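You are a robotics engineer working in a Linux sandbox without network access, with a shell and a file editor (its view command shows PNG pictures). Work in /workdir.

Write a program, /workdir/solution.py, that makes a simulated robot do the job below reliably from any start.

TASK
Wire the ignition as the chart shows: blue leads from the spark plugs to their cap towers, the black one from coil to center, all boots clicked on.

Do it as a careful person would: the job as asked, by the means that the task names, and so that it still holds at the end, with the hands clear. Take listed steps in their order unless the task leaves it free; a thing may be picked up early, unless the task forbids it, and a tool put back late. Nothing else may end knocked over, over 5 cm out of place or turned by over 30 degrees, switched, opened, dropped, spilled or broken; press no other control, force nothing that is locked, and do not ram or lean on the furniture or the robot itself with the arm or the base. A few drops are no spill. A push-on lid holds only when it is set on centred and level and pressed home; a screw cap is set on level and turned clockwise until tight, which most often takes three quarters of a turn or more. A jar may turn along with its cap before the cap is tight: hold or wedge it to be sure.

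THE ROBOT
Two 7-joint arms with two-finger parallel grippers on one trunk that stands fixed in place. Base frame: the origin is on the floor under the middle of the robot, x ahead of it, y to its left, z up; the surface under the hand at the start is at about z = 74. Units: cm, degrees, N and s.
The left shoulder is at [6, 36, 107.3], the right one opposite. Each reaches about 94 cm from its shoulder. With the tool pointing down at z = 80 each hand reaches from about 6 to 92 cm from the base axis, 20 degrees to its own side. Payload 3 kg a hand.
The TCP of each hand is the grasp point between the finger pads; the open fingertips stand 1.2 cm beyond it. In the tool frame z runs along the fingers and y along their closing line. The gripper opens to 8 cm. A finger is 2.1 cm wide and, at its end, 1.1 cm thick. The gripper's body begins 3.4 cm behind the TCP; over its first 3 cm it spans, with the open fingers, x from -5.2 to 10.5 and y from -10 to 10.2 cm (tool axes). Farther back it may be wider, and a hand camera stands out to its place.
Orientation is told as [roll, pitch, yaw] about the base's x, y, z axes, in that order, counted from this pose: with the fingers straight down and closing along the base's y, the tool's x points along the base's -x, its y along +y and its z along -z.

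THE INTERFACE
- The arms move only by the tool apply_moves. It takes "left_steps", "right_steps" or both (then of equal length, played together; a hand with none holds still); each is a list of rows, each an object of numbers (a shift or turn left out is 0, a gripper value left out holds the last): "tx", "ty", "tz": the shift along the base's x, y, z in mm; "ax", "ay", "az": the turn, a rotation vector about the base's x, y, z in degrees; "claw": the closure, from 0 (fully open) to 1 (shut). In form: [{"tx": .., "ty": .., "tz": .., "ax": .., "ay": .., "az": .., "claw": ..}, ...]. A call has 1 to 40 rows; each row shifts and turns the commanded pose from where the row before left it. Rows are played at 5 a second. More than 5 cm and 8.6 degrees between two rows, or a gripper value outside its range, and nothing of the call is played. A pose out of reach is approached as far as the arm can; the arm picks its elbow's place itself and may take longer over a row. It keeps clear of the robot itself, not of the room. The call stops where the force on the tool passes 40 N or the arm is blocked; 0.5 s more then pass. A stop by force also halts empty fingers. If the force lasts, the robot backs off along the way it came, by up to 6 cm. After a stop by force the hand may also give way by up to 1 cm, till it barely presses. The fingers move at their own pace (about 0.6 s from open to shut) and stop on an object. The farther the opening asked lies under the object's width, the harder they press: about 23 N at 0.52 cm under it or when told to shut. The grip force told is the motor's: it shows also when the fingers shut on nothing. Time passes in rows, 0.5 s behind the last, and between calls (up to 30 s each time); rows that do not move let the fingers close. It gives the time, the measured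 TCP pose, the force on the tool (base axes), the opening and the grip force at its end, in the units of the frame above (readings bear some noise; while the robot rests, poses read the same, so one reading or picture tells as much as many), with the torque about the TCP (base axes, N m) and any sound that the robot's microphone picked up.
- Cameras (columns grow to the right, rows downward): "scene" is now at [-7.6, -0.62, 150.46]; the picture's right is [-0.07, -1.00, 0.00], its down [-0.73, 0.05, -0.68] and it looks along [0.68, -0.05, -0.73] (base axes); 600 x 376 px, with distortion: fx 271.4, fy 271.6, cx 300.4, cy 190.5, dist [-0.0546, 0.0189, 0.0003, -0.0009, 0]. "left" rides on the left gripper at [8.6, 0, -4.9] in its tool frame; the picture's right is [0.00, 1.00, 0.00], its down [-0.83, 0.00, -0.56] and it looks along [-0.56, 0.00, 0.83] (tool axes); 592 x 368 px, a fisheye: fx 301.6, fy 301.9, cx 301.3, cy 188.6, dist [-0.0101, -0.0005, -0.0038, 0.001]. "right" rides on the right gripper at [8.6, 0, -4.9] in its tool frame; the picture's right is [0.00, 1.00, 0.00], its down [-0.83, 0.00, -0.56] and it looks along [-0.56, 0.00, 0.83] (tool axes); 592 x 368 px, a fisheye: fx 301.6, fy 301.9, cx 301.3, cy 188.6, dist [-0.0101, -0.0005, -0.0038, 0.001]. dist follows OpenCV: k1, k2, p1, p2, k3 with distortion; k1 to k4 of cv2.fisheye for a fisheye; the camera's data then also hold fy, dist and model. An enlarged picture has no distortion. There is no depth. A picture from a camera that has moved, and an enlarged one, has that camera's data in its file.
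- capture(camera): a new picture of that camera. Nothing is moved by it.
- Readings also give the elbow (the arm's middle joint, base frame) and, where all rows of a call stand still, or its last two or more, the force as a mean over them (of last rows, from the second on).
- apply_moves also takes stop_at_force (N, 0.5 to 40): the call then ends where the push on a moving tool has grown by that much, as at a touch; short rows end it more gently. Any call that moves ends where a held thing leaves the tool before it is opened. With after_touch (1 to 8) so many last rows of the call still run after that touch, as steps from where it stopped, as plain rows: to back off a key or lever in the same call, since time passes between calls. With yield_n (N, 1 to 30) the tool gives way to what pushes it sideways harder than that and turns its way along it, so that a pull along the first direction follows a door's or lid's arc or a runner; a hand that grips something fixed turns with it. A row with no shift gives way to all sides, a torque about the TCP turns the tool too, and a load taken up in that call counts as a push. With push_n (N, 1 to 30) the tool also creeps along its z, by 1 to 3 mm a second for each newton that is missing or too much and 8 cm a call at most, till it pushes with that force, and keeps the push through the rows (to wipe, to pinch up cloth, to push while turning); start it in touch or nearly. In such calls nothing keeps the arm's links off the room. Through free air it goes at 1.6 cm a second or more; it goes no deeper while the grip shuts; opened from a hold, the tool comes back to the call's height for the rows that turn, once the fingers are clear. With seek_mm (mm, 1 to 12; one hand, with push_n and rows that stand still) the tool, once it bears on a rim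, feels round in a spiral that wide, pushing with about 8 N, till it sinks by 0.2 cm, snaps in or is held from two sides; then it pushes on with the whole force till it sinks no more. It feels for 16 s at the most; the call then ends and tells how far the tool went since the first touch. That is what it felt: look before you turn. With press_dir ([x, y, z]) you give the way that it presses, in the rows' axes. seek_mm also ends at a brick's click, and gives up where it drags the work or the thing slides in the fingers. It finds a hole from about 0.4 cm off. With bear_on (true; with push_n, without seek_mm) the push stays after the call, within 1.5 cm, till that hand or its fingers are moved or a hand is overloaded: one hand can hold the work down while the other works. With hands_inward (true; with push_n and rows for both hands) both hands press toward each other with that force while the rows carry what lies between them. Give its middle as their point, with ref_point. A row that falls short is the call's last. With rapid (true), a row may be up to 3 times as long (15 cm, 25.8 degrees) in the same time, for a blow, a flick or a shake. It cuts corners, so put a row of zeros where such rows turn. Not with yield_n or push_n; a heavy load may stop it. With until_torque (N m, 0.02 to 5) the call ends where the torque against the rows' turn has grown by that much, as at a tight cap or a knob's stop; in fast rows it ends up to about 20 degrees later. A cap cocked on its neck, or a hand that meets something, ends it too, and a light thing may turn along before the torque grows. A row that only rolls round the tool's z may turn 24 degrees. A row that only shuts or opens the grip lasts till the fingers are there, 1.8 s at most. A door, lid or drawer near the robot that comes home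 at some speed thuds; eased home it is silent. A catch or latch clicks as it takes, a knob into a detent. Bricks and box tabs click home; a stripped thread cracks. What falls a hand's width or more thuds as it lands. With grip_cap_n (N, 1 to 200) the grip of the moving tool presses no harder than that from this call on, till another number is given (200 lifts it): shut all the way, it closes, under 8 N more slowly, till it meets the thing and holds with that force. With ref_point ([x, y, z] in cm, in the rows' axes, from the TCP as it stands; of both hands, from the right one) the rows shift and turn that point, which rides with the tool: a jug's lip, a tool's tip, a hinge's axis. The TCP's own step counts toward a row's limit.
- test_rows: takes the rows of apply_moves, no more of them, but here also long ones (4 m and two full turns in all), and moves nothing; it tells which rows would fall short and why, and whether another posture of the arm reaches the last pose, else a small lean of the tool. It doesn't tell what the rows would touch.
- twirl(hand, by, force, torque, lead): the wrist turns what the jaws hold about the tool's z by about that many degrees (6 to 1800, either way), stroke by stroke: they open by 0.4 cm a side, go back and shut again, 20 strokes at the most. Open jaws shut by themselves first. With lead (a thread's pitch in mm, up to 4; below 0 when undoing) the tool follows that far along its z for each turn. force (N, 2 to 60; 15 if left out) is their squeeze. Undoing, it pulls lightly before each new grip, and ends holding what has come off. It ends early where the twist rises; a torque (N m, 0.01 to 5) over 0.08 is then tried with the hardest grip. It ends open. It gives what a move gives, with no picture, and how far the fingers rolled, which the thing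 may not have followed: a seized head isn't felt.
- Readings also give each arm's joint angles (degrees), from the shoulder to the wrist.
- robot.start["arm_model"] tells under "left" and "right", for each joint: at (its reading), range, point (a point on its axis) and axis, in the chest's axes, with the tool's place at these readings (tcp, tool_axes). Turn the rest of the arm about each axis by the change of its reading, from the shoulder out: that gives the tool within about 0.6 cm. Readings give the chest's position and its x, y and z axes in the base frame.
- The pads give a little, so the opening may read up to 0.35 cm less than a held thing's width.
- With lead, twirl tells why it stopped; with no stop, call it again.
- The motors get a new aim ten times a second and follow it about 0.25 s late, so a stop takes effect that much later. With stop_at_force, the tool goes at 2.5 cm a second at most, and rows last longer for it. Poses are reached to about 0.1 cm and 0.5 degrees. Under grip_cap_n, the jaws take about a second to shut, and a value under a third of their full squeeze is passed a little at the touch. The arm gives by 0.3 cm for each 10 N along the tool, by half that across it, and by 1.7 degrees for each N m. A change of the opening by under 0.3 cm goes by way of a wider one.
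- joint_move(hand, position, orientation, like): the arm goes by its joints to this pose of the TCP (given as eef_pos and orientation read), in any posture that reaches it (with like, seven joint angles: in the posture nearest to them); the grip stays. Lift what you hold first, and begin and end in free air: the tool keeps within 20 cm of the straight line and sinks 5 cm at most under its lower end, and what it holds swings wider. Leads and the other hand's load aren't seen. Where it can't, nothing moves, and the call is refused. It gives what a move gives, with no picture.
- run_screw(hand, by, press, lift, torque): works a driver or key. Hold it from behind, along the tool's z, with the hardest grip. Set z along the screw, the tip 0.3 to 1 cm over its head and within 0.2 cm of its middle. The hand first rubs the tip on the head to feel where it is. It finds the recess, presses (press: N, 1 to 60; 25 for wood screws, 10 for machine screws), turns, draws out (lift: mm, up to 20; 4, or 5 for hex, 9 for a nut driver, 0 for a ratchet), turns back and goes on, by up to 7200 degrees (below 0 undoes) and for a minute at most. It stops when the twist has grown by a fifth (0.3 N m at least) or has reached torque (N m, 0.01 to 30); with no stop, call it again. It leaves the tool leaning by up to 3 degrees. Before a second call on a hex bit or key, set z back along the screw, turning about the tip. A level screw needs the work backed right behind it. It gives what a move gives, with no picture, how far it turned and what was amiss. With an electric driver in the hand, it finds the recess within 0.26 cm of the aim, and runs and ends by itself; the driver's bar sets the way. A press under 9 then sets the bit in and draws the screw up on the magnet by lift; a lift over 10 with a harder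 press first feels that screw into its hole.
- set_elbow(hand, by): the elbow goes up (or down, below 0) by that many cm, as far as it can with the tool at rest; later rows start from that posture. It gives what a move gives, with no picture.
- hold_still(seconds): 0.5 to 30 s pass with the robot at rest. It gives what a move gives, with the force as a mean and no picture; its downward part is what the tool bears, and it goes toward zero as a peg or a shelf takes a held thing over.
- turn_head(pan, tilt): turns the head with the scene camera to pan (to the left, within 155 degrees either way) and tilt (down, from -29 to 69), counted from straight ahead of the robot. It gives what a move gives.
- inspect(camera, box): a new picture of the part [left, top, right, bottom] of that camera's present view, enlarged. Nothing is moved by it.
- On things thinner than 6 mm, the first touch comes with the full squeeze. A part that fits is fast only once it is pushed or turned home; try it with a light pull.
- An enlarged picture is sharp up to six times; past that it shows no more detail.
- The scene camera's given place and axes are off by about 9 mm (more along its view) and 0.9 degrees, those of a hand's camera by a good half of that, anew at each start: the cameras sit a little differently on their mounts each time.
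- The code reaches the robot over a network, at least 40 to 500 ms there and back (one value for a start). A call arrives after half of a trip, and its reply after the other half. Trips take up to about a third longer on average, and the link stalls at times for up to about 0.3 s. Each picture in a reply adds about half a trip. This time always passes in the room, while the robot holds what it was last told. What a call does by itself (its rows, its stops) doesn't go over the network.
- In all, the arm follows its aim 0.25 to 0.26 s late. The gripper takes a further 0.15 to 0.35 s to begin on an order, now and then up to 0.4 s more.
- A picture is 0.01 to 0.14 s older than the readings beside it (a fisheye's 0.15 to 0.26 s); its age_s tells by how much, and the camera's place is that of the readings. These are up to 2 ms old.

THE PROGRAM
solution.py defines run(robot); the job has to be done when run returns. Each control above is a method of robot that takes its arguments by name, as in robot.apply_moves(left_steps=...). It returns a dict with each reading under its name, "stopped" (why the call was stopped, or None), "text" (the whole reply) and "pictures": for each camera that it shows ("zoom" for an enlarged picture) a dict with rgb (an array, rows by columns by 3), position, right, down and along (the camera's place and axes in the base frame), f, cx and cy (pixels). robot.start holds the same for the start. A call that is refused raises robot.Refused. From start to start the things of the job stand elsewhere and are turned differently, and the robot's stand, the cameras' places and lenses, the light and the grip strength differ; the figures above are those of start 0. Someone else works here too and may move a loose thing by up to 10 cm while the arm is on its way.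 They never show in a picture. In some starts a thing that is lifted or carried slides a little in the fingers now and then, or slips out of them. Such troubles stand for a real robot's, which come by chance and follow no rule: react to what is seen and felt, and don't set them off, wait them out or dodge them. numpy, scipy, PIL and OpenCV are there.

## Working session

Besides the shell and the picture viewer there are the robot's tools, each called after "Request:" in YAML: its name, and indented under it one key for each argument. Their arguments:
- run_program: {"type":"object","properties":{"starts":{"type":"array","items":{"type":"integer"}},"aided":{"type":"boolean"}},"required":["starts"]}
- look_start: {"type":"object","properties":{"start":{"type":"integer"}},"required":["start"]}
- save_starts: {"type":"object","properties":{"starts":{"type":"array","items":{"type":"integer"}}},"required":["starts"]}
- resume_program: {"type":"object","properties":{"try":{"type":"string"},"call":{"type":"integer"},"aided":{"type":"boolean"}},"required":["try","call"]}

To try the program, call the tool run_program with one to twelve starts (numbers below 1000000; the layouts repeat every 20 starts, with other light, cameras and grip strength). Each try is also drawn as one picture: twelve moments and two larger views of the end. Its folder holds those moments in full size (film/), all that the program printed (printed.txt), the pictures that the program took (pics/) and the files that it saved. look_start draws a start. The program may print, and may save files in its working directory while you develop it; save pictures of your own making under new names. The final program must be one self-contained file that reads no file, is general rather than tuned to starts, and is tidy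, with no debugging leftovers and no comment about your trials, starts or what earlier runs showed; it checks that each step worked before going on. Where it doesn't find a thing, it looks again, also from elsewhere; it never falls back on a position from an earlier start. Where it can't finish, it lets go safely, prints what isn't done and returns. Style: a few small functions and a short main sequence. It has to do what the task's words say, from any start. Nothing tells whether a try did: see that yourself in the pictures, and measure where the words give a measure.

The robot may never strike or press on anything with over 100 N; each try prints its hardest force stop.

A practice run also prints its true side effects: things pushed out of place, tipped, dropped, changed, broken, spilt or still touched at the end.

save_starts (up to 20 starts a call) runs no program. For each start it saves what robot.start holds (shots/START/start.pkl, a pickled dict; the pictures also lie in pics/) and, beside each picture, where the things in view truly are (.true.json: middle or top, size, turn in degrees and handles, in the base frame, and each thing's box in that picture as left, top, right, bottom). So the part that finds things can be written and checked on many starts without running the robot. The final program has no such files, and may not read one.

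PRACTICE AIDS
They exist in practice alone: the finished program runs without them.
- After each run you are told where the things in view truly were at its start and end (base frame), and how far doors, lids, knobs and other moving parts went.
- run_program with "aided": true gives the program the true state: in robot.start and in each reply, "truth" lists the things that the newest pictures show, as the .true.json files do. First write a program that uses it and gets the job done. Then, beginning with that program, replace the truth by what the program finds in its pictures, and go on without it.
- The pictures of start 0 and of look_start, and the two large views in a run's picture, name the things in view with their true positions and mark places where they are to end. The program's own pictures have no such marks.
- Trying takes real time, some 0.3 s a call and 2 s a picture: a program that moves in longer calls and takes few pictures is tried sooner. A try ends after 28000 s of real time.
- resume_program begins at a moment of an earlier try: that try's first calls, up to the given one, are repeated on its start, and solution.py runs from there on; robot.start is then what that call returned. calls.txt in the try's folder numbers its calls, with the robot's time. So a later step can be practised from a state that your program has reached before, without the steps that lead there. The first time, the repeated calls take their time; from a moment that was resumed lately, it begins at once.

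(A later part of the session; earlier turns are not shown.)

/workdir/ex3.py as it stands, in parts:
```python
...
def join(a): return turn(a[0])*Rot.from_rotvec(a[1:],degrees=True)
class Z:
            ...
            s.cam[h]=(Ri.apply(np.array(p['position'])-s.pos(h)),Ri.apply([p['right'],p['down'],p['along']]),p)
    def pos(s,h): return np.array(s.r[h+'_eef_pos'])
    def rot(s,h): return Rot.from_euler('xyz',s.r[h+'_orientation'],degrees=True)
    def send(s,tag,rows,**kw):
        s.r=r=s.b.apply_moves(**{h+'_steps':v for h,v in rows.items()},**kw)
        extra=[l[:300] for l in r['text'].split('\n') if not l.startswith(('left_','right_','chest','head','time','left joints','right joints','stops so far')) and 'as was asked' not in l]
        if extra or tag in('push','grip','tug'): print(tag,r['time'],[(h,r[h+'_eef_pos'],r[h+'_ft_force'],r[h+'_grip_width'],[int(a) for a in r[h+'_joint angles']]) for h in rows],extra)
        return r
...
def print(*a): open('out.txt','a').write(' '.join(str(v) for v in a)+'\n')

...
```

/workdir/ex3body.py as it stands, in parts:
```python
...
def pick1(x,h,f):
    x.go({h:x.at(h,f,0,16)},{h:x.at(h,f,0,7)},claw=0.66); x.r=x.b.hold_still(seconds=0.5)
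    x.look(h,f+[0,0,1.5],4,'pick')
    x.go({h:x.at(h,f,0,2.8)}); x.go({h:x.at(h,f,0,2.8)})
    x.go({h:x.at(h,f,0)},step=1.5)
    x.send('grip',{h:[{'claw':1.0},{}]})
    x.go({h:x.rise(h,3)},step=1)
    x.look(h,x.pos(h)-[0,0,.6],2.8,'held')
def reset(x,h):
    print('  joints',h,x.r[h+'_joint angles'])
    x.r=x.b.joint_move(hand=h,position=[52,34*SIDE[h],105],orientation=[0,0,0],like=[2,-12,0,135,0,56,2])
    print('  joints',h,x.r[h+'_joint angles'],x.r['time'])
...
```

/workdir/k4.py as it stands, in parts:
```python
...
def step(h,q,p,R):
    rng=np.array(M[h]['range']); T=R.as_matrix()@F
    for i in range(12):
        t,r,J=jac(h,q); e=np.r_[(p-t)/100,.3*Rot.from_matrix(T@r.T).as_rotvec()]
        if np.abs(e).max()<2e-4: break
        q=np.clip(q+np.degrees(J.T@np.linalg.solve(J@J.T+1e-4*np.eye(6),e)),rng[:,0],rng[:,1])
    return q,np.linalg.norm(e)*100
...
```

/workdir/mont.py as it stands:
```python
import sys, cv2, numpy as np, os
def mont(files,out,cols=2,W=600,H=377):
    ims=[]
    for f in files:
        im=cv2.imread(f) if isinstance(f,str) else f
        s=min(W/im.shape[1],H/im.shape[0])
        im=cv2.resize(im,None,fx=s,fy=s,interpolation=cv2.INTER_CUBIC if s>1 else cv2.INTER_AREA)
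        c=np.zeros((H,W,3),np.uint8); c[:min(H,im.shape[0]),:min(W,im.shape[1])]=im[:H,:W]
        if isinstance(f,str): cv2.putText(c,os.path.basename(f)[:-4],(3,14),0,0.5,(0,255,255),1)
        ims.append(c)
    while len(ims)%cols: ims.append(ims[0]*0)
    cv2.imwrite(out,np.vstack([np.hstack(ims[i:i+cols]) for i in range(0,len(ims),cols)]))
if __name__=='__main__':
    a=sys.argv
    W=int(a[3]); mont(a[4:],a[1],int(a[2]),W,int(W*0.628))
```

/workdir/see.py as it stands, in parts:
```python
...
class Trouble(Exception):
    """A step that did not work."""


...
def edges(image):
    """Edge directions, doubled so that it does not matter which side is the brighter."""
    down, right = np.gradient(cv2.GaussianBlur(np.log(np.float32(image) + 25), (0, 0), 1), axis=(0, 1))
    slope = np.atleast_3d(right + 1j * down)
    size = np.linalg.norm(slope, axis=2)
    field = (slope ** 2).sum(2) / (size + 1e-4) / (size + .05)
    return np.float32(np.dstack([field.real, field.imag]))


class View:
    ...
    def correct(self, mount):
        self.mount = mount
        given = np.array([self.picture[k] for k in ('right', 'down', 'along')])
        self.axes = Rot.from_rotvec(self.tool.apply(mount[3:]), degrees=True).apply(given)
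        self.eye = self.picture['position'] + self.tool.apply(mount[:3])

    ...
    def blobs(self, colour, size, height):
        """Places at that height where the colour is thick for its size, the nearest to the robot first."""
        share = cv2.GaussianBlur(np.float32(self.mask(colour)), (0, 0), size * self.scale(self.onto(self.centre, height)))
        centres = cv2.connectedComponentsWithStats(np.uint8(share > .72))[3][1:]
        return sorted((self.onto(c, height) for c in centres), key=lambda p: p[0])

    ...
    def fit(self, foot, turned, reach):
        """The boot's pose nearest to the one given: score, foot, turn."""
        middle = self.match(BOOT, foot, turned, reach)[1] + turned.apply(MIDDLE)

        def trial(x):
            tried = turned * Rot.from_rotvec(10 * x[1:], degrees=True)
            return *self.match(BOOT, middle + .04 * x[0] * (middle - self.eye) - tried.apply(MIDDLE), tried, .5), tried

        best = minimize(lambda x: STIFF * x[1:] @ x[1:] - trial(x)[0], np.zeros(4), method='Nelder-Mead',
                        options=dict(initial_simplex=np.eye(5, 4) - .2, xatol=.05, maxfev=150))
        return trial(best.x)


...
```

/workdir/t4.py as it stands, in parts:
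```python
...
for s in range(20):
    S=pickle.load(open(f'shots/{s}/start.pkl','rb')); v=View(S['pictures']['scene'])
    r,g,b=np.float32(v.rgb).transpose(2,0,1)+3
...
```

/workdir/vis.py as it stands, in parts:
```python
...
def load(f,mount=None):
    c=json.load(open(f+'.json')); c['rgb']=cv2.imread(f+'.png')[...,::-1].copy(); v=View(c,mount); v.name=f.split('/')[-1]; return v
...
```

```bash
cd /workdir && cat > main.py <<'EOF'
"""Wires the ignition as its chart shows.

One hand lifts a lead by a boot, the other catches the boot that hangs below, and each clicks its boot on.
Lengths are in cm, angles in degrees. A boot's frame lies in its elbow: the cable leaves along x, the mouth faces -z.
"""
from collections import namedtuple
from contextlib import suppress

import cv2
import numpy as np
from scipy.optimize import least_squares, linear_sum_assignment, minimize
from scipy.spatial.transform import Rotation as Rot

X, Y, Z = np.eye(3)
TABLE = 74
WORK_AREA = np.array([62, 0, TABLE])
SIDE = {'left': 1, 'right': -1}
HAND = {1: 'left', -1: 'right'}
LENGTH = {'blue': 35, 'black': 30}
OPEN, WIDE, AJAR, SHUT = 0, .3, .66, 1
GOOD_FIT = .33

End = namedtuple('End', 'hand seat')
Lead = namedtuple('Lead', 'name colour first second waiting')


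class Trouble(Exception):
    """A step that did not work."""


# Geometry

def turn(yaw=0, pitch=0, roll=0):
    return Rot.from_euler('xyz', [roll, pitch, yaw], degrees=True)


def bearing(vector):
    return np.degrees(np.arctan2(vector[1], vector[0]))


class Pose:
    def __init__(self, at=0 * X, turned=turn()):
        self.at, self.turned = np.array(at, float), turned

    def __mul__(self, other):
        if isinstance(other, Pose):
            return Pose(self * other.at, self.turned * other.turned)
        return self.at + self.turned.apply(other)

    def __add__(self, shift):
        return Pose(self.at + shift, self.turned)

    def inv(self):
        return Pose(-self.turned.inv().apply(self.at), self.turned.inv())

    def yaw(self):
        return bearing(self.turned.apply(X))

    def raised(self, height):
        return self + max(height - self.at[2], 0) * Z

    def gap(self, other):
        return np.linalg.norm(self.at - other.at), np.degrees((self.turned.inv() * other.turned).magnitude())


def wrist(hand, turned):
    """A turn as a yaw, counted round the way that this hand's wrist goes, and a lean."""
    lowest = -85 * SIDE[hand] - 180
    yaw = (2 * bearing(turned.as_quat()[[3, 2]]) - lowest) % 360 + lowest
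    return np.r_[yaw, (turn(-yaw) * turned).as_rotvec(degrees=True)]


def within_reach(hand, pose):
    """The pose, drawn towards the shoulder as far as a hand that points down needs it."""
    out = (pose.at - [6, 36 * SIDE[hand], 0]) * [1, 1, 0]
    radius = 7 + np.sqrt(72 ** 2 - (pose.at[2] - 86) ** 2)
    return pose + out * min(radius / np.linalg.norm(out) - 1, 0)


def rows(hand, start, end, count):
    angles = np.linspace(wrist(hand, start.turned), wrist(hand, end.turned), count + 1)
    turns = [turn(a[0]) * Rot.from_rotvec(a[1:], degrees=True) for a in angles]
    steps = [np.r_[10 * (end.at - start.at) / count, (b * a.inv()).as_rotvec(degrees=True)] for a, b in zip(turns, turns[1:])]
    return [dict(zip(('tx', 'ty', 'tz', 'ax', 'ay', 'az'), step.tolist())) for step in steps]


# The shapes of the parts, as convex pieces with a shade. The board's frame lies amid the tips of the cap's towers.

def lathe(*profile):
    """Points on a body of revolution, from (height, radius) pairs."""
    a = np.linspace(0, 2 * np.pi, 32, endpoint=False)
    return np.vstack([np.c_[r * np.cos(a), r * np.sin(a), h + 0 * a] for h, r in profile])


def placed(parts):
    return [(cloud + offset, shade) for shape, offset in parts for cloud, shade in shape]


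BOOT = [(lathe((-2.6, .98), (-2.24, .98)), 220),
        (lathe((-2.24, .89), (.27, .89), (.5, .82), (.7, .63), (.83, .35), (.87, .08)), 220),
        (lathe((0, .7), (.8, .7), (2.3, .5), (2.4, .38))[:, ::-1], 220)]
STUD = [(lathe((-2, .5), (-.85, .5), (-.73, .42)), 20), (lathe((-.73, .3), (-.27, .315), (0, .22)), 220)]
PLUG = [(lathe((-2.15, .75), (-1.9, .75)), 220)] + STUD
TOWER = [(lathe((-2.9, .89), (-2.1, .89), (-2, .82)), 220)] + STUD
RING = [turn(150 - 60 * i).apply(5 * X) for i in range(6)]
ROW = [np.array([-14, 11.5 - 4.6 * i, -5.1]) for i in range(6)]
CENTRE, COIL, MID_ROW = 1.9 * Z, np.array([1, -14.5, .7]), np.mean(ROW, 0)
TIPS = [(TOWER, p) for p in RING + [CENTRE]] + [(PLUG, p) for p in ROW] + [(TOWER, COIL)]
PARTS = [([(lathe((-6.5, 6.5), (-4, 6.5)), 20)] + placed(TIPS[:7]), 0 * X),
         (placed((PLUG, p - MID_ROW) for p in ROW), MID_ROW),
         ([(lathe((-12.6, 2.5), (-4.4, 2.5)), 20)] + TOWER, COIL)]
BOARD = placed(PARTS)
SEATED = .85 * Z
GRASP = Pose(-.5 * Z, turn(0, -7))


# Seeing

def edges(image):
    """Edge directions, doubled so that it does not matter which side is the brighter."""
    down, right = np.gradient(cv2.GaussianBlur(np.log(np.float32(image) + 25), (0, 0), 1), axis=(0, 1))
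    slope = np.atleast_3d(right + 1j * down)
    size = np.linalg.norm(slope, axis=2)
    field = (slope ** 2).sum(2) / (size + 1e-4) / (size + .05)
    return np.float32(np.dstack([field.real, field.imag]))


def axes_of(picture):
    return np.array([picture[k] for k in ('right', 'down', 'along')])


class View:
    """An enlarged picture. The mount is the camera's error in place and turn, in the camera's own frame."""

    def __init__(self, picture, camera, frame, mount):
        self.picture, self.camera, self.frame, self.rgb = picture, camera, frame, picture['rgb']
        self.f, self.centre = picture['f'], np.array([picture['cx'], picture['cy']])
        self.edges = edges(self.rgb)
        self.correct(mount)

    def correct(self, mount):
        self.axes = Rot.from_rotvec(mount[3:] @ self.frame, degrees=True).apply(axes_of(self.picture))
        self.eye = self.picture['position'] + mount[:3] @ self.frame

    def project(self, points):
        seen = (points - self.eye) @ self.axes.T
        return seen[..., :2] / np.maximum(seen[..., 2:], .1) * self.f + self.centre

    def ray(self, pixel):
        ray = np.r_[(pixel - self.centre) / self.f, 1] @ self.axes
        return ray / np.linalg.norm(ray)

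    def scale(self, point):
        return self.f / np.linalg.norm(point - self.eye)

    def shows(self, point):
        return (abs(self.project(point) / self.rgb.shape[1::-1] - .5) < .45).all()

    def mask(self, colour, blur=.1):
        r, g, b = np.float32(cv2.GaussianBlur(self.rgb, (0, 0), .8)).transpose(2, 0, 1) + 3
        chosen = {'blue': (b > 1.5 * r) & (b > 1.2 * g),
                  'orange': (r > 1.9 * b) & (r < 2 * g) & (r > 1.3 * g),
                  'black': np.maximum(r, b) < .55 * np.median(g)}[colour]
        return cv2.GaussianBlur(np.float32(chosen), (0, 0), blur)

    def share(self, colour, point):
        """How much of the picture round that point has the colour."""
        return cv2.getRectSubPix(self.mask(colour, .4 * self.scale(point)), (1, 1), self.project(point)).item()

    def blobs(self, colour, size, height):
        """Places at that height where the colour is thick for its size, the nearest to the robot first."""
        thick = np.uint8(self.mask(colour, size * self.scale(WORK_AREA)) > .72)
        rays = [self.ray(pixel) for pixel in cv2.connectedComponentsWithStats(thick)[3][1:]]
        return sorted((self.eye + ray * (height - self.eye[2]) / ray[2] for ray in rays if ray[2] < 0), key=lambda p: p[0])

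    def match(self, shape, pose, reach):
        """Slides the shape's outline over the picture: the best score, and the pose so shifted."""
        pieces = [self.project(pose * cloud) for cloud, _ in shape]
        corner = np.floor(np.vstack(pieces).min(0)) - 5
        size = np.int32(np.vstack(pieces).max(0) - corner + 6)
        if size.max() > 900:
            return 0, pose
        drawn = np.zeros(4 * size[::-1], np.uint8)
        for pixels, (_, shade) in zip(pieces, shape):
            cv2.fillConvexPoly(drawn, cv2.convexHull(np.int32((pixels - corner) * 4 + 2)), shade)
        pattern, pad = edges(cv2.resize(drawn, size, interpolation=cv2.INTER_AREA)), int(reach * self.scale(pose.at)) + 2
        window = cv2.warpAffine(self.edges, np.c_[np.eye(2), pad - corner], size + 2 * pad)
        scores = cv2.matchTemplate(window, pattern, cv2.TM_CCORR) / np.linalg.norm(pattern, axis=2).sum()
        _, best, _, (u, v) = cv2.minMaxLoc(scores[1:-1, 1:-1])
        fine = [(a - c) / (2 * min(a - 2 * b + c, -1e-9)) for a, b, c in (scores[v + 1, u:u + 3], scores[v:v + 3, u + 1])]
        pixel = self.project(pose.at) + [u, v] + np.clip(fine, -1, 1) + 1 - pad
        return best, Pose(self.eye + self.ray(pixel) * np.linalg.norm(pose.at - self.eye), pose.turned)

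    def search(self, shape, guesses, reach):
        return sorted((self.match(shape, guess, reach) for guess in guesses), key=lambda m: -m[0])

    def refine(self, boot):
        """Varies a boot's distance and turn till its outline fits best."""
        def trial(x):
            turned = boot.turned * Rot.from_rotvec(10 * x[1:], degrees=True)
            return self.match(BOOT, Pose(boot.at + .04 * x[0] * (boot.at - self.eye), turned), .5)

        return trial(minimize(lambda x: .002 * x[1:] @ x[1:] - trial(x)[0], np.zeros(4), method='Nelder-Mead',
                              options=dict(initial_simplex=np.eye(5, 4) - .2, xatol=.05, maxfev=150)).x)

    def boot(self, guesses, reach):
        """The pose of the boot that lies near one of the guesses, or None."""
        score, boot = max((self.refine(b) for _, b in self.search(BOOT, guesses, reach)[:3]), key=lambda m: m[0])
        return boot if score > GOOD_FIT else None


def spot_board(view):
    guesses = [Pose(cap + 4.2 * Z, turn(yaw)) for cap in view.blobs('orange', 2, TABLE + 9)[:3] for yaw in range(-30, 31, 2)]
    return next((board for score, board in view.search(BOARD, guesses, 4) if score > .1), None)


def adjust(views, board, mounts, parts, reach):
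    """Finds the parts in all views, then solves for the board's pose and the cameras' mounts together."""
    seen = [(view, offset, *view.match(shape, board * Pose(offset), reach))
            for view in views for shape, offset in parts if view.shows(board * offset)]
    seen = [(view, offset, view.project(found.at), score / view.scale(found.at)) for view, offset, score, found in seen]

    def misfit(x):
        mounts.update(zip(mounts, x[4:].reshape(-1, 6)))
        for view in views:
            view.correct(mounts[view.camera])
        return np.concatenate([(view.project(x[:3] + turn(x[3]).apply(offset)) - pixel) * weight / (.04 * reach)
                               for view, offset, pixel, weight in seen] + [x[4:] / 1.5])

    x = least_squares(misfit, np.concatenate([board.at, [board.yaw()], *mounts.values()]), loss='cauchy').x
    return Pose(x[:3], turn(x[3])), np.median(abs(misfit(x)))


def read_chart(view, board):
    """The plugs (0 is the left one) of the cap's towers, clockwise from tower 1, by matching the discs' digits."""
    discs = []
    for outline in cv2.findContours(np.uint8(view.mask('blue') > .5), cv2.RETR_EXTERNAL, cv2.CHAIN_APPROX_NONE)[0]:
        centre, radius = cv2.minEnclosingCircle(outline)
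        if radius > 1.1 * view.scale(board * (20 * X)) and cv2.contourArea(cv2.convexHull(outline)) > 2.2 * radius ** 2:
            digit = cv2.resize(cv2.getRectSubPix(view.rgb[..., 0], (int(1.4 * radius),) * 2, centre), (28, 28))
            ray = view.ray(np.array(centre))
            discs.append((-ray[1:] / ray[0], digit))
    if len(discs) != 12:
        return None
    discs.sort(key=lambda disc: disc[0][1])
    middle = np.mean([place for place, _ in discs[:6]], 0)
    ring, row = sorted(discs[:6], key=lambda d: bearing(d[0] - middle)), sorted(discs[6:], key=lambda d: d[0][0])
    alike = np.array([[cv2.matchTemplate(a, b[3:-3, 4:-4], cv2.TM_CCOEFF_NORMED).max() for _, b in row] for _, a in ring])
    towers, plugs = linear_sum_assignment(-alike)
    return np.roll(plugs, -plugs.argmin()) if alike[towers, plugs].min() > .6 else None


# The robot

class Cell:
    """The robot and what it knows: the board, the cameras' mounts, each hand's grip on a boot, a half fitted lead."""

    def __init__(self, robot):
        self.robot, self.now = robot, robot.start
        self.mounts = {camera: np.zeros(6) for camera in ('scene', *SIDE)}
        self.board, self.grips, self.half_fitted = None, {}, False

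    def pose(self, hand):
        return Pose(self.now[hand + '_eef_pos'], turn(*self.now[hand + '_orientation'][::-1]))

    def boot(self, hand):
        return self.pose(hand) * self.grips[hand].inv()

    def roll(self, hand):
        return self.grips[hand].turned.inv().as_euler('xyz', degrees=True)[0]

    def flaw(self, hand):
        """Over 1 where the grip is no good for pushing the boot on."""
        shift, angle = self.grips[hand].gap(GRASP)
        return max(shift / 1.4, angle / 25, abs(self.now[hand + '_grip_width'] - 1.8) / .35)

    def heard(self, sound):
        return any(line.startswith('heard') and sound in line for line in self.now['text'].splitlines())

    def do(self, control, **arguments):
        try:
            self.now = getattr(self.robot, control)(**arguments)
        except self.robot.Refused as refusal:
            raise Trouble(refusal)
        lost = [hand for hand in self.grips if self.now[hand + '_grip_width'] < .25]
        for hand in lost:
            del self.grips[hand]
        if self.half_fitted and self.heard('pop'):
            self.half_fitted = False
            raise Trouble('a boot came off its terminal')
        if lost:
            raise Trouble(f'the {lost[0]} hand lost its boot')

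    def play(self, steps, **options):
        self.do('apply_moves', **{hand + '_steps': some for hand, some in steps.items()}, **options)

    def move(self, paths, step=3, **options):
        """Takes one hand or both through lists of poses."""
        at, steps = {hand: self.pose(hand) for hand in paths}, {hand: [] for hand in paths}
        for poses in zip(*paths.values()):
            to = dict(zip(paths, poses))
            count = 1 + int(max(max(at[h].gap(to[h])[0] / step, np.linalg.norm(wrist(h, at[h].turned) - wrist(h, to[h].turned)) / 8.2)
                                for h in paths))
            steps, at = {hand: steps[hand] + rows(hand, at[hand], to[hand], count) for hand in paths}, to
        for i in range(0, max(map(len, steps.values())), 40):
            self.play({hand: steps[hand][i:i + 40] for hand in paths}, **options)
            if self.now['stopped'] or 'out of reach' in self.now['text']:
                break
        if any(self.pose(hand).gap(at[hand])[0] > 1 for hand in paths):
            raise Trouble(self.now['stopped'] or 'a pose is out of reach')

    def carry(self, paths, step=2.5):
        """Takes the held boots through lists of poses; each keeps the roll that it has in its hand."""
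        self.move({hand: [pose * Pose(turned=turn(roll=self.roll(hand))) * self.grips[hand] for pose in path]
                   for hand, path in paths.items()}, step)

    def release(self, hand, claw):
        self.grips.pop(hand, None)
        self.play({hand: [{'claw': claw}]})

    def park(self, hand):
        """Opens the hand, draws it back along its fingers and takes it home, to a posture that suits the next move."""
        now, home = self.pose(hand), Pose([52, 34 * SIDE[hand], 105])
        if now.gap(home)[0] > 1:
            self.release(hand, min(AJAR, max(1 - self.now[hand + '_grip_width'] / 8, 0)))
            upright = Pose(now * (15 * Z), turn(wrist(hand, now.turned)[0])).raised(100)
            self.move({hand: [now * Pose(6 * Z), within_reach(hand, upright)] * int(now.at[2] < 110) + [home]}, 4)
            self.do('joint_move', hand=hand, position=home.at.tolist(), orientation=[0, 0, 0], like=[2, -12, 0, 135, 0, 56, 2])

    def park_empty(self):
        for hand in sorted(set(SIDE) - set(self.grips), key=lambda hand: -SIDE[hand] * self.pose(hand).at[1]):
            self.park(hand)

    def look(self, camera, point, half):
        """A view of what lies within half of the point."""
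        self.do('hold_still', seconds=.5)
        whole = self.robot.capture(camera=camera)['pictures'][camera]
        seen, size = axes_of(whole) @ (point - whole['position']), np.array(whole['rgb'].shape[1::-1])
        distance = np.linalg.norm(seen)
        depth = seen[2] if camera == 'scene' else distance * np.sinc(np.arccos(seen[2] / distance) / np.pi)
        pixel = np.clip(whole['f'] * seen[:2] / depth + [whole['cx'], whole['cy']], 0, size)
        box = np.clip(pixel + whole['f'] * np.arctan(half / distance) * np.array([[-1], [1]]), 0, size)
        zoom = self.robot.inspect(camera=camera, box=np.int32(box).ravel().tolist())['pictures']['zoom']
        return View(zoom, camera, axes_of(whole), self.mounts[camera])

    def views(self, point, half):
        """Views of a place, as many as are asked for: from the head, then from each hand."""
        yield self.look('scene', point, half)
        for hand, side in SIDE.items():
            self.move({hand: [Pose([50, 16 * side, 108], turn(0, -bearing([113, point[0] - 41] - point[2] * X[:2]) + 30))]})
            view = self.look(hand, point, half)
            self.park(hand)
            yield view

    def find(self, name, point, half, reader):
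        for view in self.views(point, half):
            found = reader(view)
            if found is not None:
                return found
        raise Trouble(f'no {name} is to be seen')


# The job

def survey(cell):
    """Finds the board, then measures it and the cameras' mounts from close by. Returns the views taken."""
    board = cell.find('ignition board', WORK_AREA, 28, spot_board)
    middle = board * [-6.5, -2, -2]
    views = [cell.look('scene', middle, 16)]
    for hand, side in SIDE.items():
        for place, yaw, pitch in (([-7.5, -1, 14], 0, 0), ([-9.5, -1, 8], 0, -25),
                                  ([-5.5, -1 - 3 * side, 10], -60 * side, 0), ([-5.5, -1 + 3 * side, 10], 45 * side, 0)):
            cell.release(hand, OPEN)
            cell.move({hand: [board * Pose(place, turn(yaw, pitch))]})
            views.append(cell.look(hand, middle, 16))
            if len(views) == 2:
                board = spot_board(views[-1]) or board
        cell.park(hand)
    for parts, reach in ((PARTS, 3), (PARTS, 1), (TIPS, .5), (TIPS, .25)):
        board, misfit = adjust(views, board, cell.mounts, parts, reach)
    if misfit > 2:
        raise Trouble('the views of the board do not agree')
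    cell.board = board
    return views


def plan(cell, views):
    """The leads in the order of fitting: far towers first, each cable round the side of the cap that its tower is on."""
    board, leads = cell.board, []
    plugs = cell.find('wiring chart', board * (20 * X), 20, lambda view: read_chart(view, board))
    marked = np.argmin([sum(view.share('orange', board * (.52 * tip - 3 * Z)) for view in views) for tip in RING])

    def end(side, tip, yaw):
        return End(HAND[side], board * Pose(tip + SEATED, turn(yaw)))

    for tower, yaw in ((2, 105), (3, -80), (1, 105), (4, -105), (0, 105), (5, -105)):
        plug, side = plugs[tower - marked], np.sign(yaw)
        passage = 20 * Y if side > 0 else -9.5 * Y
        leads.append(Lead(f'lead {plug + 1}', 'blue', end(side, ROW[plug], np.clip(bearing(passage - ROW[plug]), -28, 28)),
                          end(-side, RING[tower], yaw), board * Pose(ROW[plug] + [19, -19 * side, 15.6], turn(135 * side))))
    return leads + [Lead('coil lead', 'black', end(1, CENTRE, -110), end(-1, COIL, 180), board * Pose([0, -25, 10.5], turn(110)))]


def seize(cell, hand, boot, grip):
    """Closes in on a boot, looks at it once more and shuts the hand on it. grip(boot) is the hand's pose for that."""
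    cell.move({hand: [grip(boot) * Pose(4 * Z)]})
    boot = cell.look(hand, boot.at, 7).boot([boot], 2)
    if boot is None:
        raise Trouble('the boot is not where it was')
    for _ in range(2):
        cell.move({hand: [grip(boot) * Pose(2.8 * Z)]})
    cell.move({hand: [grip(boot)]}, 1, stop_at_force=10)
    cell.grips[hand] = boot.inv() * cell.pose(hand)
    cell.play({hand: [{'claw': SHUT}, {}]})


def by_barrel(boot):
    return boot * GRASP


def by_sleeve(boot):
    return Pose(boot * (2.2 * X), turn(boot.yaw())).raised(TABLE + 1.4)


def fits_in(cell, hand, pose):
    """Whether the hand can come down to that pose: upright, within its wrist's range, clear of the board and the chart."""
    yaw, *lean = wrist(hand, pose.turned)
    tops = np.vstack([cloud + 1.7 * Z for cloud, _ in BOARD] + [np.linspace([15, -30, 0], [15, 30, 0])])
    x, y, z = (pose.inv() * (cell.board * tops)).T
    return np.linalg.norm(lean) < 25 and abs(yaw + 85 * SIDE[hand]) < 165 and not ((abs(x + 2.6) < 8.2) & (abs(y) < 10.3) & (z > 3)).any()


def pick(cell, colour, noted):
    """Takes a lead off the table by one boot: first one that has just come to lie there, last one that was tried before."""
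    def choose(view):
        places = [p for p in view.blobs(colour, .5, TABLE + 2) for x, y, _ in [cell.board.inv() * p]
                  if -32 < x < 14 and abs(y) < 55 and (abs(y) > 20 or x < -20.5)]
        counts = [sum(np.linalg.norm(p - q) < 2 for q in noted) for p in places]
        noted.extend(places * (not noted))
        ranked = sorted((n, p[0] > cell.board.at[0] - 15, abs(p[1] - cell.board.at[1]), *p) for n, p in zip(counts, places) if n < 3)
        return np.array(ranked[0][3:]) if ranked else None

    place = cell.find(f'loose {colour} lead', WORK_AREA, 28, choose)
    noted.append(place)
    hand = HAND[np.sign(place[1] - cell.board.at[1])]
    cell.release(hand, AJAR)
    cell.move({hand: [Pose(place + [0, 0, 24]), Pose(place + [0, 0, 13])]})
    view = cell.look(hand, place, 7)
    boot = view.boot([Pose(place + up * Z, turn(yaw, 0, roll))
                      for roll, up in ((0, 1), (90, -1), (-90, -1)) for yaw in range(0, 360, 15)], 3)
    if boot is None or view.share(colour, boot * -Z) < .5:
        raise Trouble(f'what lies there is no {colour} boot')
    grip = next((grip for grip in (by_barrel, by_sleeve) if fits_in(cell, hand, grip(boot))), None)
    if grip is None:
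        raise Trouble('there is no room to take that boot')
    cell.move({hand: [grip(boot).raised(TABLE + 15)]})
    seize(cell, hand, boot, grip)


def unplug(cell, lead):
    """Takes hold of the fitted boot of a lead whose other end did not go on."""
    hand, seat = lead.first
    cell.carry({holder: [cell.boot(holder).raised(TABLE + 26), lead.waiting] for holder in cell.grips})
    cell.release(hand, AJAR)
    cell.move({hand: [by_barrel(seat).raised(TABLE + 25)]})
    seize(cell, hand, seat, by_barrel)
    cell.half_fitted = False


def spread(cell, aside, height):
    """Holds the lead between both hands, its boots upright and facing each other."""
    cell.carry({hand: [cell.boot(hand).raised(TABLE + 22), Pose([60, cell.board.at[1] + aside + 13 * side, height], turn(-90 * side))]
                for hand, side in SIDE.items()})


def hang(cell, colour):
    """Lifts the lead till it hangs from one hand, its free boot's top towards the other. Returns that boot's likely pose."""
    if len(cell.grips) == 2:
        spread(cell, 0, TABLE + 51)
        cell.release(max(SIDE, key=cell.flaw), OPEN)
        cell.park_empty()
    hand, = cell.grips
    side, boot, top = SIDE[hand], cell.boot(hand), TABLE + LENGTH[colour]
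    lift = [within_reach(hand, Pose(boot * (along * X) * [1, 1, 0] + height * Z, turn(boot.yaw())))
            for along, height in ((0, boot.at[2] + 3), (5, TABLE + 20), (17, top + 3), (17, top + 11))
            if boot.at[2] + 2 < height < top + 12]
    yaw = cell.roll(hand) - 90 * side
    held = within_reach(hand, Pose([58, cell.board.at[1] + 29 * side, top + 25], turn(yaw)) * Pose(-6 * X))
    cell.carry({hand: lift + [held]})
    return Pose(held * [11.7, 0, 7 - LENGTH[colour]], turn(90 * side, -94))


def catch(cell, expected):
    """Takes the hanging boot with the free hand and brings both boots upright."""
    holder, = cell.grips
    side = SIDE[holder]
    hand = HAND[-side]
    cell.release(hand, WIDE)
    cell.move({hand: [Pose([62, cell.board.at[1] - 7 * side, 108], turn(110 * side)), by_barrel(expected) * Pose(10 * Z)]})
    boot = cell.look(hand, expected.at, 8).boot([expected * Pose(turned=turn(roll=a)) for a in range(-90, 91, 15)], 5)
    if boot is None:
        raise Trouble('the free boot is not to be seen')
    twist = (expected.turned.inv() * boot.turned).as_rotvec(degrees=True)[0]
    if abs(twist) > 15:
        cell.grips[holder] = Pose(turned=turn(roll=twist)) * cell.grips[holder]
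        raise Trouble('the free boot hangs twisted')
    seize(cell, hand, boot, by_barrel)
    spread(cell, 10 * side, TABLE + 28.6)
    for hand in sorted(SIDE, key=cell.flaw, reverse=True):
        check_grip(cell, hand)


def check_grip(cell, hand):
    """Looks whether the boot has slid in the fingers, and allows for that."""
    boot = cell.boot(hand)
    seen = cell.look(hand, boot.at, 5).boot([boot], 1.5)
    if seen and max(np.divide(seen.gap(boot), (.4, 8))) > 1:
        cell.grips[hand] = seen.inv() * cell.pose(hand)
    if cell.flaw(hand) > 1:
        raise Trouble(f'the {hand} hand needs a better grip')


def click_on(cell, end):
    """Pushes the held boot on till it clicks, feeling for the terminal if it bears on its rim."""
    hand, seat = end
    for _ in range(3):
        cell.carry({hand: [seat + 4.75 * Z]})
        check_grip(cell, hand)
        for _ in range(2):
            cell.carry({hand: [seat + 2.25 * Z]})
        cell.play({hand: [{'tz': -4}] * 9}, stop_at_force=20)
        if not cell.heard('snap'):
            cell.play({hand: [{}] * 5}, push_n=20, seek_mm=8, press_dir=[0, 0, -1])
        if cell.heard('snap'):
            return cell.release(hand, AJAR)
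        cell.move({hand: [cell.pose(hand) + 2 * Z]}, 1)
    raise Trouble('the boot does not click on')


def fit(cell, lead):
    """Clicks on the first boot while the other hand waits beside the cap, then the second."""
    (first, near), (second, far) = lead.first, lead.second
    cell.carry({first: [near.raised(TABLE + 25), near + 4.75 * Z], second: [lead.waiting + 3 * Z, lead.waiting]}, 3)
    click_on(cell, lead.first)
    cell.half_fitted = True
    cell.park(first)
    halfway = (wrist(second, lead.waiting.turned)[0] + wrist(second, far.turned)[0]) / 2
    way = [Pose(far.at + [-3, 0, 14.75], turn(halfway)), far * Pose([3, 0, 10.75])]
    cell.carry({second: [within_reach(second, pose) for pose in way] + [far + 4.75 * Z]})
    click_on(cell, lead.second)
    cell.half_fitted = False


def wire(cell, lead):
    """Fits one lead; after a slip or a miss it starts again from whatever the hands still hold."""
    noted = []
    for _ in range(10):
        try:
            cell.park_empty()
            if cell.half_fitted:
                unplug(cell, lead)
            elif not cell.grips:
                pick(cell, lead.colour, noted)
            catch(cell, hang(cell, lead.colour))
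            return fit(cell, lead)
        except Trouble as trouble:
            print(f'{lead.name}: {trouble}')
    with suppress(Trouble):
        if cell.grips and not cell.half_fitted:
            hang(cell, lead.colour)
            cell.move({hand: [Pose([55, 28 * SIDE[hand], TABLE + 8])] for hand in cell.grips}, stop_at_force=10)
    raise Trouble(f'{lead.name} cannot be fitted')


def unseen(cell, leads):
    """The leads of which a boot is not to be seen on its terminal from any side."""
    ends = [(lead, end) for lead in leads for end in (lead.first, lead.second)]
    for view in cell.views(cell.board * [-6.5, -2, -2], 16):
        ends = [(lead, end) for lead, end in ends if view.share(lead.colour, end.seat.at) < .5]
        if not ends:
            break
    return sorted({lead.name for lead, _ in ends})


def run(robot):
    cell, undone = Cell(robot), ['all leads']
    try:
        cell.park_empty()
        leads = plan(cell, survey(cell))
        undone = [lead.name for lead in leads]
        for lead in leads:
            wire(cell, lead)
            undone.remove(lead.name)
        cell.park_empty()
        undone = unseen(cell, leads)
    except Trouble as trouble:
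        print('Stopped:', trouble)
        for hand in SIDE:
            with suppress(Trouble):
                cell.park(hand)
    print('Not done: ' + ', '.join(undone) if undone else 'All seven leads are clicked on.')
EOF
cat > dev2.py <<'EOF'
import json,glob,time,numpy as np,cv2,pickle
from main import *
from mont import mont
np.set_printoptions(precision=2,suppress=True,linewidth=200)
def pic(f):
    c=json.load(open(f+'.json')); c['rgb']=cv2.imread(f+'.png')[...,::-1].copy(); c['position']=np.array(c['position']); return c
def draw(v,shape,pose,im=None,col=(0,255,0)):
    im=v.rgb[...,::-1].copy() if im is None else im
    for c,_ in shape: cv2.polylines(im,[cv2.convexHull(np.int32(v.project(pose*c)*16))],True,col,1,cv2.LINE_AA,4)
    return im
def sview(f):
    p=pic(f); return View(p,'scene',axes_of(p),np.zeros(6))
RUNS=sorted(glob.glob('runs/01[01]_start*'))
TB=Pose([69.5,-5,87.25])
EOF
cat > t9.py <<'EOF'
from dev2 import *
import main
o=main.linear_sum_assignment
def l(a):
    t,p=o(a); s=np.sort(-a,1); print('   ',(-a)[t,p],'margin',(s[:,-1]-s[:,-2]).min().round(2)); return t,p
main.linear_sum_assignment=l
for r in RUNS+sorted(glob.glob('runs/015*')):
    print(r,read_chart(sview(r+'/pics/004_zoom'),TB))
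    v=sview(r+'/pics/005_zoom')
    b=spot_board(v); print('   board',b.at,round(b.yaw()))
    for c in('blue','black'): print('   ',c,[tuple(np.round(p-b.at+TB.at)[:2].astype(int).tolist()) for p in v.blobs(c,.5,76)])
EOF
python3 t9.py
```

```text
    [0.96 0.97 0.99 0.96 1.   0.96] margin 0.11
runs/010_start1 [0 4 2 5 1 3]
   board [65.83 -4.55 87.65] 0
    blue [(48, -38), (49, -34), (49, 21), (49, 16), (49, 26), (49, 31), (80, -38), (81, -33), (81, 26), (81, 21), (81, 16), (81, 30), (87, 8), (98, -3)]
    black [(39, -37), (40, 31), (48, -29), (57, -20), (59, -22), (60, 4), (60, -11), (60, -16), (66, -4), (76, -29), (80, -21), (108, -8), (111, -28)]
    [0.96 0.96 0.98 0.99 0.99 0.99] margin 0.05
runs/011_start10 [0 4 2 5 1 3]
   board [69.42 -5.14 87.55] 0
    blue [(47, -39), (48, -34), (48, 17), (48, 22), (48, 27), (48, 32), (81, -39), (81, -34), (82, 17), (82, 22), (82, 27), (82, 31), (101, 18)]
    black [(31, -42), (36, 32), (47, -29), (59, -16), (66, -1), (68, -23), (76, -29), (81, -22), (88, -75), (118, -80), (124, 3)]
    [0.97 1.   0.99 0.99 0.99 0.99] margin 0.09
runs/011_start11 [0 4 2 5 1 3]
   board [69.35 -5.85 87.57] 0
    blue [(48, -39), (48, -34), (48, 27), (48, 22), (48, 17), (56, 31), (81, -35), (81, -39), (82, 22), (82, 27), (82, 32), (82, 17), (93, 13), (93, 10), (93, 15), (93, 19), (93, 21), (104, 10), (104, 8), (114, -2), (115, 1), (116, 12)]
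    black [(34, -37), (47, -29), (53, -24), (57, -22), (59, 4), (65, -4), (76, -29), (81, -22), (115, 6)]
    [0.98 0.98 0.97 0.97 0.98 0.99] margin 0.08
runs/011_start2 [0 4 2 5 1 3]
   board [68.58 -3.64 87.53] 0
    blue [(48, -38), (48, -33), (49, 17), (49, 21), (49, 26), (50, 31), (80, -38), (80, -33), (82, 16), (82, 21), (82, 31), (82, 26), (96, 17), (97, 19), (106, 6), (106, 8)]
    black [(30, -42), (34, -36), (35, 39), (48, -28), (60, 4), (65, -6), (75, -28), (80, -21), (115, -16), (116, -66), (116, 4), (117, 72)]
    [0.97 0.98 0.97 0.99 0.98 1.  ] margin 0.09
runs/011_start3 [0 4 2 5 1 3]
   board [71.76 -4.41 87.46] 0
    blue [(47, -39), (47, -34), (48, 17), (48, 22), (48, 27), (49, 32), (81, -39), (81, -34), (82, 17), (82, 22), (83, 27), (83, 32), (92, 6), (92, 4), (104, -6)]
    black [(30, -42), (47, -29), (59, -15), (66, -3), (76, -29), (81, -22), (84, -72), (99, -79), (116, -10)]
    [0.99 0.98 0.97 0.99 0.99 0.99] margin 0.1
runs/011_start4 [0 4 2 5 1 3]
   board [69.67 -5.3  87.6 ] 0
    blue [(47, 31), (47, 26), (48, 21), (48, 16), (48, -39), (49, -34), (81, 31), (81, 26), (81, 22), (81, 17), (82, -34), (82, -39), (92, 18), (105, 8)]
    black [(35, -37), (38, 31), (48, -29), (55, 10), (61, 0), (66, -1), (70, -16), (74, 7), (77, -29), (81, -22), (112, -73), (116, 4)]
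    [0.98 0.99 0.98 0.96 1.   0.99] margin 0.13
runs/011_start5 [0 4 2 5 1 3]
   board [69.07 -5.13 87.56] 0
    blue [(47, -38), (47, -34), (49, 17), (49, 22), (49, 27), (49, 32), (81, -39), (81, -34), (82, 17), (82, 21), (82, 26), (82, 31), (97, 11), (106, -1), (128, -3)]
    black [(34, 39), (36, -36), (37, 32), (47, -29), (56, 10), (59, -15), (60, 9), (64, 10), (67, -4), (68, -23), (76, -29), (80, -22), (115, -6)]
    [0.98 0.97 0.97 0.99 0.99 0.99] margin 0.09
runs/011_start6 [0 4 2 5 1 3]
   board [69.78 -7.63 87.57] 0
    blue [(48, -39), (48, -34), (48, 17), (48, 22), (48, 27), (48, 32), (81, -40), (81, -35), (82, 21), (82, 31), (82, 26), (82, 16), (99, 2)]
    black [(32, 38), (33, -36), (48, -29), (52, -24), (56, 10), (58, -23), (59, -11), (60, -16), (67, -5), (76, -30), (81, -22), (90, 74), (117, 76), (120, -16)]
    [0.98 0.97 0.98 0.99 0.98 0.96] margin 0.12
runs/011_start7 [0 4 2 5 1 3]
   board [70.13 -6.66 87.52] 0
    blue [(47, -39), (48, -34), (48, 17), (48, 22), (48, 27), (48, 32), (81, -40), (81, -35), (81, 31), (82, 26), (82, 21), (82, 16), (95, 12), (95, 10), (108, 1)]
    black [(33, 39), (34, -37), (37, 31), (47, -29), (59, -11), (59, -16), (66, -2), (69, -24), (76, -30), (81, -22), (119, -3), (120, -71)]
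    [0.98 0.97 0.98 0.96 0.99 0.99] margin 0.11
runs/011_start8 [0 4 2 5 1 3]
   board [70.86 -2.36 87.51] 2
    blue [(47, 26), (47, 21), (47, 16), (49, -40), (49, -35), (59, 30), (81, 31), (81, 27), (81, 22), (81, 17), (82, -34), (83, -39), (100, 4), (100, 0), (100, 10), (100, 6), (100, 11), (113, -1)]
    black [(29, -43), (33, -39), (37, -13), (48, -30), (59, 4), (60, -11), (60, -16), (66, -3), (77, -29), (81, -21)]
    [0.99 0.99 0.99 0.99 0.99 1.  ] margin 0.07
runs/011_start9 [0 4 2 5 1 3]
   board [68.91 -4.48 87.68] 0
    blue [(48, 26), (48, 31), (48, 21), (48, 17), (49, -39), (49, -34), (81, 26), (81, 31), (81, 17), (81, 22), (81, -34), (81, -39), (95, 7), (95, 4), (96, 9), (96, 13), (96, 15), (106, 3), (116, -6), (129, 4)]
    black [(31, -44), (33, -37), (37, 30), (48, -29), (49, 10), (56, 10), (65, -8), (76, -29), (81, -22), (116, -1), (116, -78), (117, -67)]
    [0.98 0.99 0.98 0.96 0.99 0.96] margin 0.08
runs/015_start0 [0 4 2 5 1 3]
   board [70.19 -4.13 87.57] 0
    blue [(48, 26), (48, 31), (48, 21), (48, 17), (48, -39), (48, -34), (81, 32), (81, 27), (81, 22), (81, 17), (82, -34), (82, -39), (98, 17), (98, 15), (99, 12), (99, 6), (110, 7)]
    black [(31, -40), (36, 31), (48, -29), (60, -11), (65, -7), (76, -29), (81, -22), (86, -59), (113, -68), (122, 3), (124, -18)]
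    [0.97 0.97 0.97 0.99 0.98 0.98] margin 0.09
runs/015_start3 [0 4 2 5 1 3]
   board [71.76 -4.41 87.46] 0
    blue [(47, -39), (47, -34), (48, 17), (48, 22), (48, 27), (49, 32), (81, -39), (81, -34), (82, 17), (82, 22), (83, 27), (83, 32), (92, 6), (92, 4), (104, -6)]
    black [(30, -42), (47, -29), (53, -23), (59, -16), (66, -5), (76, -29), (78, -55), (81, -22), (90, -60), (105, -58), (116, -10)]
    [0.99 0.99 0.98 0.99 0.99 0.99] margin 0.11
runs/015_start4 [0 4 2 5 1 3]
   board [69.67 -5.3  87.6 ] 0
    blue [(47, 31), (47, 26), (48, 21), (48, 16), (48, -39), (49, -34), (81, 26), (81, 31), (81, 22), (81, 17), (82, -34), (82, -39), (92, 18), (105, 8)]
    black [(35, -37), (38, 31), (48, -29), (55, 10), (59, -23), (66, -1), (67, -23), (67, -13), (69, -17), (74, 7), (77, -29), (79, -56), (81, -22), (91, -60), (106, -59), (115, 4)]
```

```bash
cd /workdir && cat > t10.py <<'EOF'
from dev2 import *
V=[(sview(r+'/pics/005_zoom')) for r in RUNS]; B=[spot_board(v) for v in V]
near=[(47,y) for y in (16.5,21.3,26.1,30.9,-33.8,-38.6)]; far=[(81,y) for _,y in near]
for size in (.5,.55,.6,.65,.7,.75,.8):
    out=[]
    for v,b in zip(V,B):
        r=[]
        for c,T in (('blue',near+far),('black',[(47,-29),(76,-29)])):
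            P=[(p-b.at+TB.at)[:2] for p in v.blobs(c,size,76) for x,y,_ in [b.inv()*p] if -28<x<14 and abs(y)<45 and (abs(y)>20.5 or x<-21.5)]
            hit=sum(any(np.linalg.norm(p-t)<2.8 for p in P) for t in T); r.append(f'{hit}/{len(P)}')
        out.append(' '.join(r))
    print(size,' | '.join(out))
print(V[0].scale(WORK_AREA),V[3].scale(WORK_AREA))
EOF
python3 t10.py; cat runs/015_start3/calls.txt | head -20; python3 - <<'EOF'
import pickle
s=pickle.load(open('/workdir/shots/0/start.pkl','rb')); print(s.keys()); print(s['text'][:1500])
EOF
```

```text
0.5 12/12 2/2 | 12/12 2/2 | 11/12 2/2 | 12/12 2/2 | 12/12 2/2 | 12/12 2/2 | 12/12 2/2 | 12/12 2/2 | 12/12 2/2 | 11/12 2/2 | 12/12 2/2
0.55 12/12 2/2 | 12/12 2/2 | 11/12 2/3 | 12/12 2/2 | 12/13 2/2 | 12/12 2/2 | 12/12 2/2 | 12/12 2/2 | 12/12 2/3 | 11/12 2/2 | 12/12 2/2
0.6 12/12 2/2 | 12/12 2/2 | 11/11 2/2 | 12/12 2/2 | 12/13 2/2 | 12/12 2/2 | 12/12 2/3 | 12/12 2/2 | 12/12 2/2 | 11/12 2/2 | 12/12 2/2
0.65 12/12 2/2 | 12/12 2/2 | 11/11 2/2 | 12/12 2/2 | 12/13 2/2 | 12/12 2/2 | 12/12 2/2 | 12/12 2/2 | 12/12 2/2 | 11/12 2/2 | 12/12 2/2
0.7 12/12 2/2 | 12/12 2/2 | 11/11 2/2 | 12/12 2/2 | 12/13 2/2 | 12/12 2/2 | 12/12 2/2 | 12/12 2/2 | 12/12 2/2 | 11/12 2/2 | 12/12 2/2
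0.75 11/11 2/2 | 12/12 2/2 | 11/11 1/1 | 11/11 2/2 | 12/12 1/1 | 10/10 0/0 | 10/10 2/2 | 9/9 2/2 | 10/10 2/2 | 11/12 2/2 | 12/12 2/2
0.8 8/8 1/1 | 8/8 0/0 | 9/9 0/0 | 10/10 0/0 | 9/9 0/0 | 8/8 0/0 | 6/6 0/0 | 8/8 2/2 | 7/7 0/0 | 11/11 0/0 | 12/12 1/1
6.746302169927541 5.478251264054317
1 1.7 s apply_moves
2 3.1 s hold_still
3 3.4 s capture
4 3.9 s inspect
5 4.3 s inspect
6 6.9 s apply_moves
7 8.2 s hold_still
8 8.6 s inspect
9 10.0 s apply_moves
10 11.1 s apply_moves
11 12.3 s apply_moves
12 13.9 s apply_moves
13 15.5 s apply_moves
14 15.9 s inspect
15 20.7 s apply_moves
16 24.4 s apply_moves
17 28.0 s apply_moves
18 29.4 s hold_still
19 29.7 s capture
20 31.2 s hold_still
dict_keys(['stopped', 'text', 'time', 'left_eef_pos', 'left_orientation', 'left_ft_force', 'left_torque', 'left_grip_width', 'left_grip_force', 'left_joint angles', 'left_elbow', 'right_eef_pos', 'right_orientation', 'right_ft_force', 'right_torque', 'right_grip_width', 'right_grip_force', 'right_joint angles', 'right_elbow', 'chest position', 'chest axes', 'head pan, tilt', 'pictures', 'arm_model'])
time: 0.0
left_eef_pos: [61.05, 17.2, 111.49]
left_orientation: [0.0, 0.0, 0.0]
left_ft_force: [-1.0, -0.6, -1.1]
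left_torque: [0.02, 0.01, 0.01]
left_grip_width: 8.02
left_grip_force: 0.0
left_joint angles: [12.8, 4.3, 6.2, 106.7, -0.5, 69.1, 19.2]
left_elbow: [16.13, 32.62, 138.02]
right_eef_pos: [52.63, -34.47, 105.3]
right_orientation: [0.0, 0.0, 0.0]
right_ft_force: [0.1, -0.3, 0.3]
right_torque: [-0.02, 0.02, 0.01]
right_grip_width: 8.02
right_grip_force: 0.1
right_joint angles: [1.9, -12.6, 0.0, 135.6, 0.0, 57.1, 1.9]
right_elbow: [7.12, -35.99, 139.81]
chest position: [0.02, -0.01, 107.28]
chest axes: [[1.0, 0.0, 0.0], [0.0, 1.0, 0.0], [0.0, 0.0, 1.0]]
head pan, tilt: [-4.0, 47.2]
```

```bash
cd /workdir && cat > t11.py <<'EOF'
from dev2 import *
ims=[]
for r in ('runs/011_start11','runs/011_start8','runs/011_start3'):
    v=sview(r+'/pics/005_zoom'); ims+= [v.rgb[...,::-1].copy(), cv2.cvtColor(np.uint8(255*v.mask('blue')),cv2.COLOR_GRAY2BGR)]
mont(ims,'v/a.png',2,600,377)
EOF
python3 t11.py
```

```text
(no output)
```

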